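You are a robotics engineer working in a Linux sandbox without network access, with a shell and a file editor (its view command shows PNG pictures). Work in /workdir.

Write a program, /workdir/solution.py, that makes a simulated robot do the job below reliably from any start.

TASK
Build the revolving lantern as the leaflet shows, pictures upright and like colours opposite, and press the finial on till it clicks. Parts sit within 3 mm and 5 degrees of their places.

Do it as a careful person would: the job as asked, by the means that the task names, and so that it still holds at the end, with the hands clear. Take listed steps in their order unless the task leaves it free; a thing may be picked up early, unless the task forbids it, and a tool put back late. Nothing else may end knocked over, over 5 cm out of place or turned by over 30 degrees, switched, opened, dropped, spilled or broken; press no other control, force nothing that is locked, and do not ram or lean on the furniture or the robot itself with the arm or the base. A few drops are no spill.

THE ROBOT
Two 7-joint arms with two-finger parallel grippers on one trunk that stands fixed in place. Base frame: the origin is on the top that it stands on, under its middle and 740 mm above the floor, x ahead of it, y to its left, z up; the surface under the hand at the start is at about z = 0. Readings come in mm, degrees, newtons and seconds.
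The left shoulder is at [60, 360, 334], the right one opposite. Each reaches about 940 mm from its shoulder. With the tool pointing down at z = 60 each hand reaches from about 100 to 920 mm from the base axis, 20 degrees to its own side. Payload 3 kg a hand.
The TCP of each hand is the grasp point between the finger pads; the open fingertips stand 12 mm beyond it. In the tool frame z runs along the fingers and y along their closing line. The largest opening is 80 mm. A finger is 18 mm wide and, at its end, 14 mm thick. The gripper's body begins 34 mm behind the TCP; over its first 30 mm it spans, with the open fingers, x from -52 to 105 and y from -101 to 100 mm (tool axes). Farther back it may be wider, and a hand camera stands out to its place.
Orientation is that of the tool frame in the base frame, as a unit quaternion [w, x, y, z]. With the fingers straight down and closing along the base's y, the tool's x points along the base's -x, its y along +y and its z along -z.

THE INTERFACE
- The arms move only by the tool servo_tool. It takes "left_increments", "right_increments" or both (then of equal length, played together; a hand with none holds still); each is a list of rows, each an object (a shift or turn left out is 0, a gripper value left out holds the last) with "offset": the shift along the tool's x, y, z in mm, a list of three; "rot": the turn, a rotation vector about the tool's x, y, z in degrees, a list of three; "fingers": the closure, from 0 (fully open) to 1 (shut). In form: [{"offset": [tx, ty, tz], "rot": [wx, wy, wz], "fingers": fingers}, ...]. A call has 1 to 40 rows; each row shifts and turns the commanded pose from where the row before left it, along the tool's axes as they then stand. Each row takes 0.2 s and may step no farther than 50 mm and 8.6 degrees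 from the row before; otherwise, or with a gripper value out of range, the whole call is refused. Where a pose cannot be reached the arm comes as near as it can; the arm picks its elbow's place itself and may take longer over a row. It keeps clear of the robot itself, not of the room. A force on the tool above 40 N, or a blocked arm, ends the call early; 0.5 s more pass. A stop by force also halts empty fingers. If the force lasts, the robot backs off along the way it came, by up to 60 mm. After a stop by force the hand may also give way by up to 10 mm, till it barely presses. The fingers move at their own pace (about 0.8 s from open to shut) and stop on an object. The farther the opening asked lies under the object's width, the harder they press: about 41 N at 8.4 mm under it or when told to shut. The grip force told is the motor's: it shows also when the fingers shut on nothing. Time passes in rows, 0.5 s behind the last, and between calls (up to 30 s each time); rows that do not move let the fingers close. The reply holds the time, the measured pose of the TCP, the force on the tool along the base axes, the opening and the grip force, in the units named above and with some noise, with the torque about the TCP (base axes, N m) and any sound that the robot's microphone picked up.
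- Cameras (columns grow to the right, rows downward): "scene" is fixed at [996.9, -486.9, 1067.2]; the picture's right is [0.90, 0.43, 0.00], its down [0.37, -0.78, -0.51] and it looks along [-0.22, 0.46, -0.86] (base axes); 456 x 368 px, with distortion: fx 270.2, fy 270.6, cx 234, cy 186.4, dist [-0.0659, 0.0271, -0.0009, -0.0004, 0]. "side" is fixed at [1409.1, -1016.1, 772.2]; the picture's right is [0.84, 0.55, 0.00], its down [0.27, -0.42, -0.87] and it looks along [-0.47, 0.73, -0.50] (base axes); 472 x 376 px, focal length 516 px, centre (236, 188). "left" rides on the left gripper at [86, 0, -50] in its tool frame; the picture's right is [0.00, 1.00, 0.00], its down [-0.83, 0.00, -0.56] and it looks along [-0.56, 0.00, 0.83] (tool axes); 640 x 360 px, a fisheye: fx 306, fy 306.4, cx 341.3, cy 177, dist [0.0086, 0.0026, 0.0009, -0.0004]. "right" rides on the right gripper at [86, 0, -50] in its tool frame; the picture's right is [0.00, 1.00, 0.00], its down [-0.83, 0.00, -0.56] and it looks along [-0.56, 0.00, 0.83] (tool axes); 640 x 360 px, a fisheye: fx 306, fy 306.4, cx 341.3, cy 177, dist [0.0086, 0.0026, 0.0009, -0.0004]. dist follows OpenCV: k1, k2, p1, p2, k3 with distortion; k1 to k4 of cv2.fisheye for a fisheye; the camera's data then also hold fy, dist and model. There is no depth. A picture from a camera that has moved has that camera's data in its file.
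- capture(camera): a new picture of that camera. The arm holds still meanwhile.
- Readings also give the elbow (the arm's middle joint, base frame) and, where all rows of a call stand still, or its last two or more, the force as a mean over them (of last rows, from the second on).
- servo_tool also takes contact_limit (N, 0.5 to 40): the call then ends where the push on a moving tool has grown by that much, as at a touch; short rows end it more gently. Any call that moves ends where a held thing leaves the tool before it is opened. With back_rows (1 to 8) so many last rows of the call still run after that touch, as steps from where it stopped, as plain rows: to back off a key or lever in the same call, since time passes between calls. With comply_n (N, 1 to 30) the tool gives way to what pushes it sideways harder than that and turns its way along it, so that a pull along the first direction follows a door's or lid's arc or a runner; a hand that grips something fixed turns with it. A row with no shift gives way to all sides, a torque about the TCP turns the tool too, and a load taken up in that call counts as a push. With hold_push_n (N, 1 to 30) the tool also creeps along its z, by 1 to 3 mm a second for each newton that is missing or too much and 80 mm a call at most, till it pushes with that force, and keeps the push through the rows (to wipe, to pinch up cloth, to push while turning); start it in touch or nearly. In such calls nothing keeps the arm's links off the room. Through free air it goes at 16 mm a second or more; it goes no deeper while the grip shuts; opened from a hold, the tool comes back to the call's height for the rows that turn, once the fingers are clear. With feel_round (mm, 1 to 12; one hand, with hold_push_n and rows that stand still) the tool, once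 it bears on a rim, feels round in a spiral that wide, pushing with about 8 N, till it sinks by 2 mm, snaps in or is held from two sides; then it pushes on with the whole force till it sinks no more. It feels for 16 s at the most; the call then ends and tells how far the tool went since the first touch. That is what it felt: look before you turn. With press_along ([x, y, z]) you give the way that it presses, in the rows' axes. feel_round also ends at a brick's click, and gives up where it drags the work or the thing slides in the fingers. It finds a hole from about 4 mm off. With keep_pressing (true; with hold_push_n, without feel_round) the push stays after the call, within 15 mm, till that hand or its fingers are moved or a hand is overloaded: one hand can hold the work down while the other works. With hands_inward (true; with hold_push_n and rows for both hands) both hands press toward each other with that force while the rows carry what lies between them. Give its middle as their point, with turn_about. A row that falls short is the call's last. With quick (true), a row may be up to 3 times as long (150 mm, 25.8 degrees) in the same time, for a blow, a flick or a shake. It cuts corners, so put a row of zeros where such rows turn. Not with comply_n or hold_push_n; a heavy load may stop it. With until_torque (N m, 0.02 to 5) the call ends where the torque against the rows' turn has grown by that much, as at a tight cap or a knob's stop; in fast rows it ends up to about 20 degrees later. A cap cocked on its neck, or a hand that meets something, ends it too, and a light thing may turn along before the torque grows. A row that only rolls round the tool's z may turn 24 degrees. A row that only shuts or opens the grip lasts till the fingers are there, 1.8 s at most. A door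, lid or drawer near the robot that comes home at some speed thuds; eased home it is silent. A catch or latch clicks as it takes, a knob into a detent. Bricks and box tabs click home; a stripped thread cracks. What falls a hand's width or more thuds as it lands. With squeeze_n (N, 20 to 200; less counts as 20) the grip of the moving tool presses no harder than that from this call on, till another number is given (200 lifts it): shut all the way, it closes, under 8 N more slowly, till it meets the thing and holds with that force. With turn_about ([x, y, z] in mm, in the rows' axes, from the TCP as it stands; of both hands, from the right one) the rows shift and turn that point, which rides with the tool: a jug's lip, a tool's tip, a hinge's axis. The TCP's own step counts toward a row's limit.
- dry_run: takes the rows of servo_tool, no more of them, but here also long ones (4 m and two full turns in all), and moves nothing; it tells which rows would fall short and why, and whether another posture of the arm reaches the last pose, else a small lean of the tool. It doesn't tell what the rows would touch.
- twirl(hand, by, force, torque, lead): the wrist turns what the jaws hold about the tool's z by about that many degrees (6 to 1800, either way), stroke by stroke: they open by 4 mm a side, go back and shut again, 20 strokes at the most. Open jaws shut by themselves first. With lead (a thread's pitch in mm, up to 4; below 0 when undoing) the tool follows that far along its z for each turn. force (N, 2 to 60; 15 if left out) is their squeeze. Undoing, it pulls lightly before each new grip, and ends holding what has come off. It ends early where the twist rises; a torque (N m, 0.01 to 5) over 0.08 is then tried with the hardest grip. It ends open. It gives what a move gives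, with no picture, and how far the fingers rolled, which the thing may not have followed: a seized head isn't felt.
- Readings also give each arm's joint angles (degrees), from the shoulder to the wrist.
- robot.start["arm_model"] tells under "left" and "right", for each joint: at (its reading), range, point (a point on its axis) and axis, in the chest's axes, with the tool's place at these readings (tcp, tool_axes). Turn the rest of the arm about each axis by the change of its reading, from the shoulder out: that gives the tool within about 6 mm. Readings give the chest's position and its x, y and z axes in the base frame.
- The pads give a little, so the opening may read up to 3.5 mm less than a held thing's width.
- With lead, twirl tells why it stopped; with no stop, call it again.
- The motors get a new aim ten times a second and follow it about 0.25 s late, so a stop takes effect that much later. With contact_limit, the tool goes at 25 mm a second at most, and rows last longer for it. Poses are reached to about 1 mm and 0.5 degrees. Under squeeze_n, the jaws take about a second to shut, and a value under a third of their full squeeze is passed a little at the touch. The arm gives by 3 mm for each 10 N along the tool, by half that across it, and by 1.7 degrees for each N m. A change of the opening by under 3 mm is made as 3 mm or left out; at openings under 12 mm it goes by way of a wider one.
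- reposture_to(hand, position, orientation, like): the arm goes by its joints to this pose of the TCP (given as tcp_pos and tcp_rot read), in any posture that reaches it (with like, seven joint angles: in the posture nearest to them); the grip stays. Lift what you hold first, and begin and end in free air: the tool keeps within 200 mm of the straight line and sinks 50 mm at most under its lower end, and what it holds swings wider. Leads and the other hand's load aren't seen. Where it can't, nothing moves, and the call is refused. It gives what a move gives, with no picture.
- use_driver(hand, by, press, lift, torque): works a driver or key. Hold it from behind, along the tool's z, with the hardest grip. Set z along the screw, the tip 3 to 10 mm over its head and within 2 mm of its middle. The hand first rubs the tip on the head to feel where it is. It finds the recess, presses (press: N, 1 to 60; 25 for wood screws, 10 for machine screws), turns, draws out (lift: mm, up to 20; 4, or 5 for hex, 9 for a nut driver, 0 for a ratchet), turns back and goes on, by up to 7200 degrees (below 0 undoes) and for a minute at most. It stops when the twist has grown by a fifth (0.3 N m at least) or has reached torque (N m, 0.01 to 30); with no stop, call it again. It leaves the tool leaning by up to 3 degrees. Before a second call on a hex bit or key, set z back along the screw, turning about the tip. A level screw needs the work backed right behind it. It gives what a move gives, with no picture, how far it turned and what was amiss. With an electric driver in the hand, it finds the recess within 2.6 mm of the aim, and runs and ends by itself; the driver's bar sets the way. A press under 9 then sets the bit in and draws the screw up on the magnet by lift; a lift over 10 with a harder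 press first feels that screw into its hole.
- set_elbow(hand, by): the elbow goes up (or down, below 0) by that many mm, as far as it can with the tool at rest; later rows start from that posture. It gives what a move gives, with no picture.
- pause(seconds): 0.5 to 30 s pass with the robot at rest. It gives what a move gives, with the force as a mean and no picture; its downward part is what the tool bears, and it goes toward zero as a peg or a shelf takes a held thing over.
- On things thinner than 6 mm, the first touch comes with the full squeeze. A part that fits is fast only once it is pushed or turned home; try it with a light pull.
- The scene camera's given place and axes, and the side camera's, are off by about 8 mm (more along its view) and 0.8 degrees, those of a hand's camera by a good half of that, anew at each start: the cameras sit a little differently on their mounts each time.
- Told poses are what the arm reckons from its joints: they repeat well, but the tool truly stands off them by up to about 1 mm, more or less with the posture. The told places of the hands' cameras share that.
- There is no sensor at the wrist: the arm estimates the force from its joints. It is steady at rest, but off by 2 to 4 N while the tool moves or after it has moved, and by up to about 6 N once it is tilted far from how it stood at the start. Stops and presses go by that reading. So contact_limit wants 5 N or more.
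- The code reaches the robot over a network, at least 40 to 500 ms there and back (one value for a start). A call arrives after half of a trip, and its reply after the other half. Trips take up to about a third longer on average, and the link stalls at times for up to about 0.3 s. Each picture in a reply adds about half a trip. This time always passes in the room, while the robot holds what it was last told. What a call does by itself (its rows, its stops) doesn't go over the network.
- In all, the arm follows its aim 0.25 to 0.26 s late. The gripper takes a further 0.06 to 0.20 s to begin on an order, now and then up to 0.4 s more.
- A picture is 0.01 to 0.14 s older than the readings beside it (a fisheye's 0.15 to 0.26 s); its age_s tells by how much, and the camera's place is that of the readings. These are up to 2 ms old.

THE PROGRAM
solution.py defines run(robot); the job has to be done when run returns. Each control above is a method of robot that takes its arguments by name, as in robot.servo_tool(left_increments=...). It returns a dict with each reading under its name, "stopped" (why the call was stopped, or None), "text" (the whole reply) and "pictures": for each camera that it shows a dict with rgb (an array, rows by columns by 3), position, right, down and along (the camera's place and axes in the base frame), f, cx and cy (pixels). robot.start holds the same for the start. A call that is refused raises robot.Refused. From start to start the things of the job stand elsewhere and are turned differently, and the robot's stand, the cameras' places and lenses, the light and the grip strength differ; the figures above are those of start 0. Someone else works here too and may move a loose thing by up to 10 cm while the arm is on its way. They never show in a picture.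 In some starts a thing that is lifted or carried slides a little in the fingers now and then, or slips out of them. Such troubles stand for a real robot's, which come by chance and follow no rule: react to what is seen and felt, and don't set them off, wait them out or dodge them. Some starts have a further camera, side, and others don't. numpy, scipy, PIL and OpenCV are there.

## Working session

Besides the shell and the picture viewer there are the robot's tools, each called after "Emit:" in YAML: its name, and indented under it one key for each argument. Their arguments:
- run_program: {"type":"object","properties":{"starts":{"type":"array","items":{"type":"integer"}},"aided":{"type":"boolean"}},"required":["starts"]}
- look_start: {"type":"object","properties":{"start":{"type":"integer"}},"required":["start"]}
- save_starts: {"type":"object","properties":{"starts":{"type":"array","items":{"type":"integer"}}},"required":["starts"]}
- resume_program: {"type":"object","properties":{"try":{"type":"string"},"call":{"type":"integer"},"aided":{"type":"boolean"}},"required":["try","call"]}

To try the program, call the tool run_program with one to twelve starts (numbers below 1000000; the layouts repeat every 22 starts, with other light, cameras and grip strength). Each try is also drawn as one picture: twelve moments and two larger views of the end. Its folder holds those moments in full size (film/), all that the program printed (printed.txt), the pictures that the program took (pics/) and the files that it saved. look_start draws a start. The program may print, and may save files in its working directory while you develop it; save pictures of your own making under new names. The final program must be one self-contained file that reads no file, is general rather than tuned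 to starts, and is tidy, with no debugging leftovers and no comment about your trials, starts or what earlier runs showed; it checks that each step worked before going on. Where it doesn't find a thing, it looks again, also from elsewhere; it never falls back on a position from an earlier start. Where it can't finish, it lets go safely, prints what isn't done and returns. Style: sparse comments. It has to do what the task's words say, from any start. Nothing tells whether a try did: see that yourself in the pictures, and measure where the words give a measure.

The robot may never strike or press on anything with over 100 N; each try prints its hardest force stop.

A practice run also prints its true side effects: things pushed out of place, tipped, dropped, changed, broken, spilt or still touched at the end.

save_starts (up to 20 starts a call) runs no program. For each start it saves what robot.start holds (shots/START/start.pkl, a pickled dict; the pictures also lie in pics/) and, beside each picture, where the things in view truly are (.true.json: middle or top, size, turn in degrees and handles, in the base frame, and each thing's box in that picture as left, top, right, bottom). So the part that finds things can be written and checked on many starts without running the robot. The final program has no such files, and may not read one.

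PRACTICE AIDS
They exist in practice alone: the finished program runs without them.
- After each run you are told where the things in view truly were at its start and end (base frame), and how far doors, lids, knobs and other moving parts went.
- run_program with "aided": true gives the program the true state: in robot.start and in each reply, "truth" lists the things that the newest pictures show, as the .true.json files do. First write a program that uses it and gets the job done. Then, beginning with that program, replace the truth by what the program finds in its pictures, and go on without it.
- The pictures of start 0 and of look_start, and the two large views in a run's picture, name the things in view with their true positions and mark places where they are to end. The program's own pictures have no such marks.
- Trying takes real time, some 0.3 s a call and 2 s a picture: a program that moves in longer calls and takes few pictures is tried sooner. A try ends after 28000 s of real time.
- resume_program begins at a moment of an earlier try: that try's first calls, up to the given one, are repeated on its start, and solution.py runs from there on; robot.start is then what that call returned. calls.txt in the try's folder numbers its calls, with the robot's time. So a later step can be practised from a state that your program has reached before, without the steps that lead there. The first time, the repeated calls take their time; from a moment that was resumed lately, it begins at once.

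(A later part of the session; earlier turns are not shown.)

Emit:
run_program:
  starts: [4,6,12,20]
  aided: true

```text
start 4: the program ran to its end; ended at 510 s after 311 calls; force stops 0; side effects: none; picture: runs/058_start4/film.png
truly, at the start (base frame, mm): lantern base middle [573.0, -8.0, 11.0], turned -100.0 degrees; lantern light middle [824.0, -20.0, 9.0], turned -155.0 degrees; spindle middle [731.0, 84.0, 47.0], turned 83.0 degrees; paper drum middle [854.0, 73.0, 36.0], turned 127.0 degrees; grooved post middle [736.0, 124.0, 73.0], turned 83.0 degrees; grooved post middle [741.0, 164.0, 73.0], turned 83.0 degrees; grooved post middle [745.0, 203.0, 73.0], turned 83.0 degrees; grooved post middle [750.0, 243.0, 73.0], turned 83.0 degrees; yellow lantern panel middle [823.0, 345.0, 63.0], turned 97.0 degrees; pink lantern panel middle [790.0, 341.0, 63.0], turned 97.0 degrees; yellow lantern panel middle [752.0, 336.0, 63.0], turned 97.0 degrees; pink lantern panel middle [714.0, 331.0, 63.0], turned 97.0 degrees; top frame middle [828.0, -411.0, 17.0], turned -92.0 degrees; lantern roof middle [788.0, -222.0, 31.0], turned 60.0 degrees; finial middle [716.0, -29.0, 9.0], turned -152.0 degrees; gift box leaflet middle [551.0, 770.0, 133.0], turned 90.0 degrees
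truly, at the end (base frame, mm): lantern base middle [573.0, -8.0, 11.0], turned -100.0 degrees; lantern light middle [769.0, -19.0, 19.0], turned -82.0 degrees; spindle middle [731.0, 84.0, 47.0], turned 83.0 degrees; paper drum middle [686.0, 41.0, 38.0], turned 31.0 degrees; grooved post middle [526.0, 14.0, 28.0], turned -10.0 degrees; grooved post middle [735.0, 128.0, 67.0], turned 83.0 degrees; grooved post middle [632.0, -53.0, 84.0], turned 80.0 degrees; grooved post middle [671.0, -76.0, 8.0], turned 5.0 degrees; yellow lantern panel middle [823.0, 345.0, 63.0], turned 97.0 degrees; pink lantern panel middle [790.0, 341.0, 63.0], turned 97.0 degrees; yellow lantern panel middle [752.0, 336.0, 63.0], turned 97.0 degrees; pink lantern panel middle [714.0, 331.0, 63.0], turned 97.0 degrees; top frame middle [828.0, -411.0, 17.0], turned -92.0 degrees; lantern roof middle [788.0, -222.0, 31.0], turned 60.0 degrees; finial middle [738.0, -112.0, 9.0], turned -80.0 degrees; lantern leaflet middle [549.0, -423.0, 133.0], turned 90.0 degrees
light from [774.  -2.  57.] -> [([766.0, -19.0, 19.0], 96, [-8.0, 46.0])]
post#2 from [632. -54.  61.] -> [([632.0, -52.0, 84.0], 1, [18.0, 150.0]), ([632.0, -53.0, 84.0], 0, [18.0, 150.0])]
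post#1 from [739. 165.  94.] -> [([740.0, 164.0, 73.0], 0, [7.0, 139.0])]
drum from [718.   7. 148.] -> [([685.0, 43.0, 38.0], 83, [-1.0, 77.0])]
post#0 from [590. -32. 147.] -> [([526.0, 14.0, 28.0], 95, [14.0, 41.0])]
post#3 from [699.   5. 150.] -> [([735.0, 128.0, 67.0], 36, [9.0, 125.0]), ([671.0, -76.0, 8.0], 90, [0.0, 16.0])]
finial no plan

start 6: the program ran to its end; ended at 371 s after 232 calls; force stops 0; side effects: none; picture: runs/058_start6/film.png
truly, at the start (base frame, mm): lantern base middle [654.0, 48.0, 11.0], turned 61.0 degrees; lantern light middle [859.0, -20.0, 9.0], turned -86.0 degrees; spindle middle [731.0, 197.0, 47.0], turned 90.0 degrees; paper drum middle [835.0, 261.0, 36.0], turned -163.0 degrees; grooved post middle [731.0, 237.0, 73.0], turned 90.0 degrees; grooved post middle [730.0, 277.0, 73.0], turned 90.0 degrees; grooved post middle [730.0, 317.0, 73.0], turned 90.0 degrees; grooved post middle [730.0, 357.0, 73.0], turned 90.0 degrees; yellow lantern panel middle [849.0, 464.0, 63.0], turned 99.0 degrees; pink lantern panel middle [816.0, 459.0, 63.0], turned 99.0 degrees; yellow lantern panel middle [778.0, 452.0, 63.0], turned 99.0 degrees; pink lantern panel middle [741.0, 446.0, 63.0], turned 99.0 degrees; top frame middle [771.0, -359.0, 14.0], turned 98.0 degrees; lantern roof middle [778.0, -159.0, 31.0], turned 89.0 degrees; finial middle [862.0, 88.0, 9.0], turned -146.0 degrees; lantern leaflet middle [551.0, -330.0, 133.0], turned 90.0 degrees
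truly, at the end (base frame, mm): lantern base middle [654.0, 48.0, 11.0], turned 61.0 degrees; lantern light middle [799.0, -29.0, 9.0], turned 35.0 degrees; spindle middle [731.0, 197.0, 47.0], turned 90.0 degrees; paper drum middle [735.0, 128.0, 36.0], turned -133.0 degrees; grooved post middle [640.0, 217.0, 16.0], turned 163.0 degrees; grooved post middle [679.0, 277.0, 8.0], turned -175.0 degrees; grooved post middle [730.0, 317.0, 73.0], turned 90.0 degrees; grooved post middle [730.0, 357.0, 73.0], turned 90.0 degrees; yellow lantern panel middle [849.0, 464.0, 63.0], turned 99.0 degrees; pink lantern panel middle [816.0, 459.0, 63.0], turned 99.0 degrees; yellow lantern panel middle [778.0, 452.0, 63.0], turned 99.0 degrees; pink lantern panel middle [741.0, 446.0, 63.0], turned 99.0 degrees; top frame middle [771.0, -359.0, 14.0], turned 98.0 degrees; lantern roof middle [778.0, -159.0, 31.0], turned 89.0 degrees; finial middle [862.0, 88.0, 9.0], turned -146.0 degrees; slotted panel stand middle [795.0, 455.0, 13.0], turned 99.0 degrees
light from [782.   7.  47.] -> [([799.0, -29.0, 9.0], 0, [0.0, 18.0])]
post#2 no plan
post#1 from [683. 192. 163.] -> [([679.0, 277.0, 8.0], 90, [0.0, 16.0])]
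drum from [757. 135. 104.] -> [([735.0, 128.0, 36.0], 0, [0.0, 72.0])]
post#2 no plan
post#0 from [740. 242. 118.] -> [([640.0, 217.0, 16.0], 95, [2.0, 30.0])]
finial no plan

start 12: the program ran to its end; ended at 481 s after 289 calls; force stops 0; side effects: none; picture: runs/058_start12/film.png
truly, at the start (base frame, mm): lantern base middle [629.0, -18.0, 11.0], turned -173.0 degrees; lantern light middle [839.0, 212.0, 9.0], turned -17.0 degrees; spindle middle [748.0, 125.0, 47.0], turned 95.0 degrees; paper drum middle [802.0, 28.0, 36.0], turned -88.0 degrees; grooved post middle [744.0, 164.0, 73.0], turned 95.0 degrees; grooved post middle [741.0, 204.0, 73.0], turned 95.0 degrees; grooved post middle [737.0, 244.0, 73.0], turned 95.0 degrees; grooved post middle [733.0, 284.0, 73.0], turned 95.0 degrees; yellow lantern panel middle [825.0, 415.0, 63.0], turned 77.0 degrees; pink lantern panel middle [793.0, 423.0, 63.0], turned 77.0 degrees; yellow lantern panel middle [756.0, 432.0, 63.0], turned 77.0 degrees; pink lantern panel middle [719.0, 441.0, 63.0], turned 77.0 degrees; top frame middle [807.0, -346.0, 18.0], turned -172.0 degrees; lantern roof middle [770.0, -184.0, 31.0], turned 89.0 degrees; finial middle [876.0, 89.0, 9.0], turned 126.0 degrees; beater middle [405.0, -194.0, 63.0], turned -90.0 degrees
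truly, at the end (base frame, mm): lantern base middle [629.0, -18.0, 11.0], turned -173.0 degrees; lantern light middle [856.0, 215.0, 9.0], turned -102.0 degrees; spindle middle [759.0, 79.0, 15.0], turned -44.0 degrees; paper drum middle [670.0, -20.0, 56.0], turned -84.0 degrees; grooved post middle [762.0, 168.0, 73.0], turned 96.0 degrees; grooved post middle [654.0, 185.0, 16.0], turned 93.0 degrees; grooved post middle [644.0, 132.0, 21.0], turned 71.0 degrees; grooved post middle [728.0, 141.0, 26.0], turned 28.0 degrees; yellow lantern panel middle [825.0, 415.0, 63.0], turned 77.0 degrees; pink lantern panel middle [793.0, 423.0, 63.0], turned 77.0 degrees; yellow lantern panel middle [756.0, 432.0, 63.0], turned 77.0 degrees; pink lantern panel middle [719.0, 441.0, 63.0], turned 77.0 degrees; top frame middle [807.0, -346.0, 18.0], turned -172.0 degrees; lantern roof middle [770.0, -184.0, 31.0], turned 89.0 degrees; finial middle [876.0, 89.0, 9.0], turned 126.0 degrees; xylophone leaflet middle [559.0, 380.0, 133.0], turned -90.0 degrees
light from [839. 211. 106.] -> [([856.0, 215.0, 9.0], 0, [0.0, 18.0])]
post#1 from [731. 187. 163.] -> [([731.0, 187.0, 84.0], 0, [18.0, 150.0])]
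post the post could not be reached
drum from [643. -19. 132.] -> [([670.0, -20.0, 56.0], 4, [18.0, 95.0])]
post#2 from [648.  59. 136.] -> [([654.0, 185.0, 16.0], 96, [2.0, 31.0]), ([651.0, 135.0, 22.0], 76, [-3.0, 46.0])]
post#3 from [711. 151. 157.] -> [([762.0, 168.0, 73.0], 18, [8.0, 138.0]), ([644.0, 132.0, 21.0], 77, [-2.0, 44.0]), ([728.0, 141.0, 26.0], 90, [18.0, 34.0])]
finial no plan

start 20: the program ran to its end; ended at 390 s after 251 calls; force stops 0; side effects: none; picture: runs/058_start20/film.png
truly, at the start (base frame, mm): lantern base middle [737.0, 15.0, 11.0], turned 89.0 degrees; lantern light middle [878.0, -51.0, 9.0], turned -69.0 degrees; spindle middle [708.0, 139.0, 47.0], turned 66.0 degrees; paper drum middle [887.0, 97.0, 36.0], turned 122.0 degrees; grooved post middle [725.0, 176.0, 73.0], turned 66.0 degrees; grooved post middle [741.0, 213.0, 73.0], turned 66.0 degrees; grooved post middle [757.0, 249.0, 73.0], turned 66.0 degrees; grooved post middle [773.0, 286.0, 73.0], turned 66.0 degrees; yellow lantern panel middle [817.0, 433.0, 63.0], turned 101.0 degrees; pink lantern panel middle [784.0, 427.0, 63.0], turned 101.0 degrees; yellow lantern panel middle [747.0, 420.0, 63.0], turned 101.0 degrees; pink lantern panel middle [709.0, 413.0, 63.0], turned 101.0 degrees; top frame middle [841.0, -395.0, 14.0], turned 1.0 degrees; lantern roof middle [753.0, -187.0, 31.0], turned -85.0 degrees; finial middle [888.0, 223.0, 9.0], turned -118.0 degrees; lantern leaflet middle [547.0, -370.0, 133.0], turned 87.0 degrees
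truly, at the end (base frame, mm): lantern base middle [737.0, 15.0, 11.0], turned 89.0 degrees; lantern light middle [878.0, -51.0, 9.0], turned -69.0 degrees; spindle middle [692.0, 192.0, 19.0], turned 8.0 degrees; paper drum middle [842.0, 92.0, 36.0], turned 95.0 degrees; grooved post middle [718.0, 160.0, 73.0], turned 66.0 degrees; grooved post middle [651.0, 245.0, 11.0], turned 93.0 degrees; grooved post middle [787.0, 130.0, 66.0], turned 81.0 degrees; grooved post middle [655.0, 174.0, 20.0], turned 156.0 degrees; yellow lantern panel middle [817.0, 433.0, 63.0], turned 101.0 degrees; pink lantern panel middle [784.0, 427.0, 63.0], turned 101.0 degrees; yellow lantern panel middle [747.0, 420.0, 63.0], turned 101.0 degrees; pink lantern panel middle [709.0, 413.0, 63.0], turned 101.0 degrees; top frame middle [841.0, -395.0, 14.0], turned 1.0 degrees; lantern roof middle [753.0, -187.0, 31.0], turned -85.0 degrees; finial middle [888.0, 223.0, 9.0], turned -118.0 degrees; post stand middle [741.0, 213.0, 9.0], turned 66.0 degrees
light no plan
post#3 from [723. 116. 141.] -> [([655.0, 174.0, 20.0], 99, [1.0, 39.0])]
post#1 from [761. 205. 158.] -> [([718.0, 160.0, 73.0], 17, [8.0, 138.0]), ([651.0, 245.0, 11.0], 90, [3.0, 19.0])]
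drum from [844.  89.  72.] -> [([842.0, 92.0, 36.0], 0, [0.0, 72.0])]
post#2 from [787. 130.  93.] -> [([651.0, 245.0, 11.0], 90, [3.0, 19.0]), ([788.0, 129.0, 66.0], 1, [0.0, 132.0]), ([787.0, 130.0, 66.0], 0, [0.0, 132.0])]
post the post was missed
finial no plan
```

```bash
cd /workdir; ls; wc -l src/*.py; ls dev | head -150; ls runs | tail -20
```

```text
dev
pics
runs
shots
solution.py
src
start0
view
   92 src/a_geom.py
  167 src/b_arm.py
   67 src/c_parts.py
  116 src/d_view.py
  155 src/e_find.py
  148 src/f_fit.py
   81 src/f_mounts.py
   93 src/g_scene.py
  105 src/h_plan.py
  170 src/i_body.py
  348 src/j_build.py
  411 src/k_builder.py
   13 src/l_run.py
 1966 total
build.py
cp.py
cpb.py
data.py
det.py
det2.py
det3.py
det4.py
dims.py
draw.py
e1.py
e10.py
e11.py
e12.py
e13.py
e14.py
e15.py
e16.py
e2.py
e3.py
e4.py
e5.py
e6.py
e7.py
e8.py
e9.py
est.py
ev.sh
exp.py
feas.py
feas2.py
feas3.py
feas4.py
feas5.py
fv.py
hooks.py
kin.py
lg.sh
lib0.py
load.py
m1.py
m2.py
m3.py
m4.py
m5.py
m6.py
m7.py
meas.py
mk.sh
mock.py
montage.py
par.sh
plan1.py
res.py
show.py
st.py
sub.py
t1.py
t10.py
t11.py
t12.py
t13.py
t14.py
t15.py
t16.py
t17.py
t18.py
t2.py
t3.py
t4.py
t40.py
t41.py
t42.py
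t43.py
t44.py
t45.py
t46.py
t5.py
t50.py
t51.py
t6.py
t7.py
t8.py
t9.py
tab.py
tab2.py
top.py
vis.py
world0.py
x1.py
x2.py
x3.py
x4.py
x5.py
x6.py
x7.py
x8.py
x9.py
x9a.py
x9b.py
050_start46
051_start46
052_start46
053_start46
054_start46
055_start46
056_start1
056_start11
056_start15
056_start9
057_start12
057_start17
057_start2
057_start20
057_start4
057_start6
058_start12
058_start20
058_start4
058_start6
```

```bash
cd /workdir; cat src/a_geom.py src/b_arm.py src/c_parts.py
```

```text
"""Builds the revolving lantern with two arms and their hand cameras (mm, degrees, base frame)."""
import itertools
from collections import namedtuple

import cv2
import numpy as np
from scipy.linalg import block_diag
from scipy.optimize import least_squares
from scipy.spatial.transform import Rotation

HANDS = ('right', 'left')
OTHER = {'right': 'left', 'left': 'right'}
UP = np.array([0., 0., 1.])


class Failed(Exception):
    """A step could not be done."""


class Refusal(Failed):
    """The robot would not make a move."""


class NoWay(Failed):
    """No clear way leads to a pose."""


class Lost(Failed):
    """A thing was searched for in vain."""


class Missing(Failed):
    """A thing is not where it should be."""

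    def __init__(self, name, how='is not where it was'):
        super().__init__(f'the {kind_of(name)} {how}')
        self.name = name


# ---------------------------------------------------------------- poses

def pose(x=0., y=0., z=0., yaw=0., pitch=0., roll=0.):
    T = np.eye(4)
    T[:3, :3] = Rotation.from_euler('ZYX', [yaw, pitch, roll], degrees=True).as_matrix()
    T[:3, 3] = x, y, z
    return T


def twist(d):
    T = np.eye(4)
    T[:3, :3] = Rotation.from_rotvec(d[3:], degrees=True).as_matrix()
    T[:3, 3] = d[:3]
    return T


def moved(T, shift):
    T = np.array(T)
    T[..., :3, 3] += shift
    return T


def apply(T, points):
    return np.asarray(points, float) @ T[:3, :3].T + T[:3, 3]


def inv(T):
    return np.linalg.inv(T)


def unit(v):
    return v / (np.linalg.norm(v, axis=-1, keepdims=True) + 1e-12)


def dot(a, b):
    return (a * b).sum(-1)


def yaw_of(T):
    return np.degrees(np.arctan2(T[1, 0], T[0, 0]))


def lean_of(T):
    return np.degrees(np.arccos(np.clip(T[2, 2], -1, 1)))


def rotvec(R):
    return Rotation.from_matrix(R).as_rotvec(degrees=True)


def tool_pose(point, heading, tilt=0., spin=0.):
    """Fingers leaning by tilt toward heading; with no spin the camera rides on the upper side."""
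    return pose(*point, heading, 180 - tilt) @ pose(yaw=180 + spin)


# ---------------------------------------------------------------- arm model

LINKS = ((0, 0, 0), (0, 0, -90), (0, 316, 90), (82.5, 0, 90), (-82.5, 384, -90), (0, 0, 90), (88, 0, 90))
TOOL_LENGTH = 207.
STRAIGHT_ELBOW = np.arctan2(82.5, 316) + np.arctan2(82.5, 384)


class Arm:
    def __init__(self, hand, chest):
        self.hand = hand
        s = self.side = 1 if hand == 'right' else -1
        self.shoulder = np.array(chest, float) + [60, -360 * s, 0]
        self.signs = np.array([s, 1, s, -1, s, -1, s])
        self.zero = np.array([0, 0, 0, 0, 0, 180, 0])
        self.low = np.radians([-156, -92, -156, -166, -156, 10, -45 * s - 154])
        self.high = np.radians([156, 92, 156, -35, 156, 200, -45 * s + 154])
        # Balls (x, y, z, radius) that cover the links, by the frame that they ride on.
        self.link_balls = {
            2: [(0, 0, -190, 75), (0, 0, -100, 75), (40, 0, -20, 85)],
            3: [(0, 0, 45, 75), (0, 0, -45, 75), (-70, 50, 0, 78)],
            4: [(0, 0, -275, 64), (0, 0, -228, 64), (0, 60 * s, -185, 44), (0, 80 * s, -150, 37),
                (0, 85 * s, -120, 36), (0, 85 * s, -90, 37), (0, 85 * s, -55, 44), (0, 82 * s, 0, 57),
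                (0, 38 * s, 0, 57), (0, -6 * s, 0, 57)],
            7: [(0, 0, -228, 54), (0, 0, -190, 54)]}
        body = [(x, y, -46, 15) for x in (-11, 11) for y in np.linspace(-90, 90, 13)]
        body += [(0, y, -70, 27) for y in np.linspace(-79, 79, 9)]
        body += [(0, y, -90, 28) for y in np.linspace(-77, 77, 7)]
        body += [(x, y, -62, 18) for x in (-16, 16) for y in (-30, -10, 10, 30)]
        body += [(-42, y, z, 14) for y in (-8, 8) for z in (-53, -71)]
        body += [(x, y, z, 15) for x in (85, 100) for y in (-7, 7) for z in (-58, -73)]
        body += [(40, 0, -88, 20), (62, 0, -80, 20), (0, 0, -128, 50), (0, 0, -155, 50),
                 (0, -68 * s, -134, 33), (0, 65 * s, -120, 18), (0, 90 * s, -120, 18)]
        self.body_balls = np.array(body, float)

    def from_readings(self, angles):
        return np.radians(self.zero + self.signs * np.array(angles, float))

    def to_readings(self, q):
        return ((np.degrees(q) - self.zero) * self.signs).tolist()

    def frames(self, q):
        q = np.atleast_2d(q)
        T, out = moved(np.eye(4), self.shoulder), []
        for (a, d, alpha), angle in zip(LINKS, q.T):
            turn = np.tile(np.eye(4), (len(q), 1, 1))
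            turn[:, 0, 0] = turn[:, 1, 1] = np.cos(angle)
            turn[:, 1, 0] = np.sin(angle)
            turn[:, 0, 1] = -turn[:, 1, 0]
            turn[:, 2, 3] = d
            T = T @ pose(a, roll=alpha) @ turn
            out.append(T)
        return np.stack(out + [T @ pose(z=TOOL_LENGTH, yaw=180)], 1)

    def allows(self, q):
        return ((q > self.low) & (q < self.high)).all(-1)

    def may_reach(self, T):
        flange = T[:, :3, 3] - TOOL_LENGTH * T[:, :3, 2] - self.shoulder
        along = dot(flange, T[:, :3, 2])
        return np.hypot(np.sqrt(np.abs(dot(flange, flange) - along**2)) - 88, along) < 718

    def solve(self, T, swivel):
        """Joints for tool poses T with the elbow swung sideways by swivel; nan where out of reach."""
        upper, fore = np.hypot(316, 82.5), np.hypot(384, 82.5)
        axis = T[:, :3, 2]
        flange = T[:, :3, 3] - TOOL_LENGTH * axis - self.shoulder
        forearm = unit(flange) - .5 * UP
        swivel = np.radians(swivel)[:, None]
        for _ in range(12):
            wrist = flange - 88 * unit(forearm - dot(forearm, axis)[:, None] * axis)
            d = np.linalg.norm(wrist, axis=1, keepdims=True)
            u = wrist / d
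            across = unit(np.cross(UP, u))
            v = np.cos(swivel) * np.cross(u, across) + np.sin(swivel) * across
            rise = np.arccos(np.clip((upper**2 + d**2 - fore**2) / (2 * upper * d), -1, 1)) + np.arctan2(82.5, 316)
            fall = np.arccos(np.clip((fore**2 + d**2 - upper**2) / (2 * fore * d), -1, 1)) + np.arctan2(82.5, 384)
            forearm = np.cos(fall) * u - np.sin(fall) * v
        z3, x3 = np.cos(rise) * u + np.sin(rise) * v, np.sin(rise) * u - np.cos(rise) * v
        back = np.where(dot(z3[:, :2], u[:, :2]) < 0, -1, 1)
        q = np.zeros((len(T), 7))
        q[:, 0] = np.arctan2(back * z3[:, 1], back * z3[:, 0])
        q[:, 1] = back * np.arccos(z3[:, 2])
        local = np.einsum('nji,nj->ni', self.frames(q)[:, 2, :3, :3], x3)
        q[:, 2] = np.arctan2(local[:, 1], local[:, 0])
        q[:, 3] = -(rise + fall)[:, 0]
        R = self.frames(q)[:, 3, :3, :3].transpose(0, 2, 1) @ T[:, :3, :3]
        q[:, 4] = np.arctan2(-R[:, 2, 2], R[:, 0, 2])
        q[:, 5] = np.arccos(np.clip(-R[:, 1, 2], -1, 1))
        middle = (self.low[6] + self.high[6]) / 2
        q[:, 6] = (np.arctan2(R[:, 1, 1], -R[:, 1, 0]) - middle + np.pi) % (2 * np.pi) - np.pi + middle
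        miss = np.linalg.norm(self.frames(q)[:, 7, :3, 3] - T[:, :3, 3], axis=1)
        q[(miss > .5) | ~self.allows(q)] = np.nan
        return q

    def follow(self, q, T, steps):
        """Joints after a straight servo move from q to the tool poses T; nan where it falls short."""
        lost = np.isnan(q[:, 0])
        q = np.where(lost[:, None], (self.low + self.high) / 2, q)
        for left in list(range(steps, 0, -1)) + [1]:
            F = self.frames(q)
            axes, tcp = F[:, :7, :3, 2], F[:, 7, :3, 3]
            J = np.concatenate([np.cross(axes, tcp[:, None] - F[:, :7, :3, 3]) / 300, axes], 2)
            turn = np.radians(rotvec(T[:, :3, :3] @ F[:, 7, :3, :3].transpose(0, 2, 1)))
            error = np.hstack([(T[:, :3, 3] - tcp) / 300, turn])[..., None] / left
            q = q + (J @ np.linalg.solve(J.transpose(0, 2, 1) @ J + 1e-5 * np.eye(6), error))[..., 0]
            lost |= ~self.allows(q)
        q[lost | (np.abs(error).max((1, 2)) > .02)] = np.nan
        return q

    def hand_balls(self, gap):
        rows = [(x, 7, z, 6.5) for x in (-3, 3) for z in (5.5, -3)] + [(0, 11, -14, 10), (0, 15, -26, 11)]
        fingers = [(x, s * (gap / 2 + y), z, r) for x, y, z, r in rows for s in (-1, 1)]
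        return np.vstack([fingers, self.body_balls])

    def balls(self, q, tool_balls=None):
        F = self.frames(q)
        parts = list(self.link_balls.items()) + ([] if tool_balls is None else [(7, tool_balls)])
        return np.concatenate([placed_balls(F[:, i], np.array(b, float)) for i, b in parts], 1)


def placed_balls(T, balls):
    centres = balls[:, :3] @ T[:, :3, :3].transpose(0, 2, 1) + T[:, None, :3, 3]
    return np.concatenate([centres, np.broadcast_to(balls[:, 3:], centres.shape[:2] + (1,))], 2)


Solid = namedtuple('Solid', 'form pose half paint')


def clearances(solids, balls, cap=60.):
    """Gap between each ball (x, y, z, radius) and the nearest solid."""
    flat = np.ascontiguousarray(balls.reshape(-1, 4).T, np.float32)
    best = np.full(flat.shape[1], cap, np.float32)
    low, high = (flat[:3] - flat[3]).min(1, initial=1e6) - cap, (flat[:3] + flat[3]).max(1, initial=-1e6) + cap
    for s in solids:
        R, origin = s.pose[:3, :3].astype(np.float32), s.pose[:3, 3:].astype(np.float32)
        extent = np.abs(R) @ s.half
        if (origin[:, 0] + extent < low).any() or (origin[:, 0] - extent > high).any():
            continue
        d = np.abs(R.T @ (flat[:3] - origin)) - s.half[:, None].astype(np.float32)
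        near = np.flatnonzero(np.maximum(np.maximum(d[0], d[1]), d[2]) - flat[3] < best)
        r = 0 if s.form == 'box' else s.half[0]
        x, y, z = d[0, near] + r, d[1, near] + r, d[2, near]
        side = np.hypot(np.maximum(x, 0), np.maximum(y, 0)) + np.minimum(np.maximum(x, y), 0) - r
        full = np.hypot(np.maximum(side, 0), np.maximum(z, 0)) + np.minimum(np.maximum(side, z), 0)
        if s.form == 'ball':
            full = np.sqrt(x * x + y * y + (z + r)**2) - r
        best[near] = np.minimum(best[near], full - flat[3, near])
    return best.reshape(balls.shape[:-1])


def cast(solids, eye, rays):
    """Distance along each ray to each solid; inf where it misses."""
    out = np.full((len(solids), len(rays)), np.inf)
    for row, s in zip(out, solids):
        o, d = (eye - s.pose[:3, 3]) @ s.pose[:3, :3], rays @ s.pose[:3, :3] + 1e-12
        enter, leave = ((-np.sign(d) * s.half - o) / d).max(1), ((np.sign(d) * s.half - o) / d).min(1)
        if s.form != 'box':
            n = 2 if s.form == 'rod' else 3
            a, b = dot(d[:, :n], d[:, :n]), d[:, :n] @ o[:n]
            root = b * b - a * (o[:n] @ o[:n] - s.half[0]**2)
            half = np.sign(root) * np.sqrt(np.abs(root))
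            enter, leave = np.maximum(enter, (-b - half) / a), np.minimum(leave, (-b + half) / a)
        hit = (enter < leave) & (enter > 0)
        row[hit] = enter[hit]
    return out


# ---------------------------------------------------------------- parts

def box(hx, hy, z0, z1, x=0., y=0., paint=None):
    return Solid('box', pose(x, y, (z0 + z1) / 2), np.array([hx, hy, (z1 - z0) / 2]), paint)


def rod(r, z0, z1, paint=None):
    return box(r, r, z0, z1, paint=paint)._replace(form='rod')


def ball(r, z, paint=None):
    return box(r, r, z - r, z + r, paint=paint)._replace(form='ball')


def slope(x0, z0, x1, z1, half_width, paint=None):
    T = pose((x0 + x1) / 2, 0, (z0 + z1) / 2, pitch=np.degrees(np.arctan2(x1 - x0, z1 - z0)))
    return Solid('box', T, np.array([2, half_width, np.hypot(x1 - x0, z1 - z0) / 2]), paint)


CORNERS = ((53, 53), (-53, 53), (-53, -53), (53, -53))
POST_SLOTS = (-40, 0, 40, 80)
PANEL_SLOTS = (-55.5, -18.5, 18.5, 55.5)

# A part has its origin in the middle of its lowest face; the outlines of painted solids are looked for.
SHAPES = {
    'base': [box(70, 70, 0, 18, paint='lacquer'), rod(24.5, 18, 21.8, 'lacquer'), rod(24.5, 21.8, 22, 'gold')]
    + [box(4.5, 4.5, 18, 18.05, x, y, 'dark') for x, y in CORNERS],
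    'light': [rod(20, 0, 16.5), rod(20, 16.5, 18, 'ivory'), rod(3.3, 18, 18.05, 'dark')],
    'spindle': [rod(3, 0, 81, 'wood'), rod(7, 12, 27, 'wood')],
    'drum': [rod(34, 0, 54), rod(33, 54, 54.1, 'fan'), rod(7, 54, 72, 'red')],
    'post': [box(4, 4, 5, 127, paint='wood'), box(3, 3, 1, 131, paint='vague'), box(2, 2, 0, 132, paint='wood'),
             box(7.8, 7.8, 11, 121, paint='wood')],
    'panel': [box(48, 2, 0, 109, paint='print'), box(48, 2, 108.9, 109.05, paint='red')],
    'frame': [box(70, 16.85, 0, 12, 0, s, 'lacquer') for s in (-53.15, 53.15)]
    + [box(16.85, 70, 0, 12, s, 0, 'lacquer') for s in (-53.15, 53.15)]
    + [box(4.8, 4.8, 12, 12.05, x, y, 'dark') for x, y in CORNERS],
    'roof': [box(35, 35, 0, 10), box(63, 63, 10, 12.8, paint='green'), box(50, 50, 12, 19, paint='vague'),
             box(31, 31, 19, 29, paint='vague'), box(15, 15, 29, 37, paint='vague'),
             box(13, 13, 35.5, 53, paint='maroon'), rod(2.9, 53, 59, 'gold'), rod(2.9, 59, 61, 'vague')],
    'finial': [ball(9.6, 9.65, 'wood'), ball(6.1, 22.7, 'wood'), rod(9.1, 0, 2.5, 'wood'), rod(10.2, 3, 10, 'wood')],
    'post stand': [box(100, 30, 0, 18, paint='wood')],
    'panel stand': [box(45, 75, 0, 26, paint='wood')],
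    'unknown': [box(260, 1200, 0, 270, 700)],
    'leaflet': [slope(95, 1, -55, 264, 210, 'paper'), slope(-94, 0, -57, 262, 128),
                box(96, 210, 0, 4, paint='paper')],
}
# Flat marks that are looked for as well.
MARKS = {'panel': [mark for y in (-2, 2) for s in (-1, 1) for mark in (
             box(0, 0, 5.2, 103.8, 40.7 * s, y, 'line'), box(40.7, 0, *[54.5 + 49.3 * s] * 2, 0, y, 'line'))],
         'roof': [mark for a in (-13, 13) for b in (-6.1, 0, 6.1) for mark in (
             box(.05, 1.2, 39.1, 49.1, a, b, 'slit'), box(1.2, .05, 39.1, 49.1, b, a, 'slit'))],
         'finial': [rod(3.2, -.05, 0, 'black')]}
LOOKS = {kind: shape + MARKS.get(kind, []) for kind, shape in SHAPES.items()}


def kind_of(name):
    return name.split('#')[0]


def placed(T, solids):
    return [s._replace(pose=T @ s.pose) for s in solids]


def solids_of(name, T):
    return placed(T, SHAPES[kind_of(name)])
```

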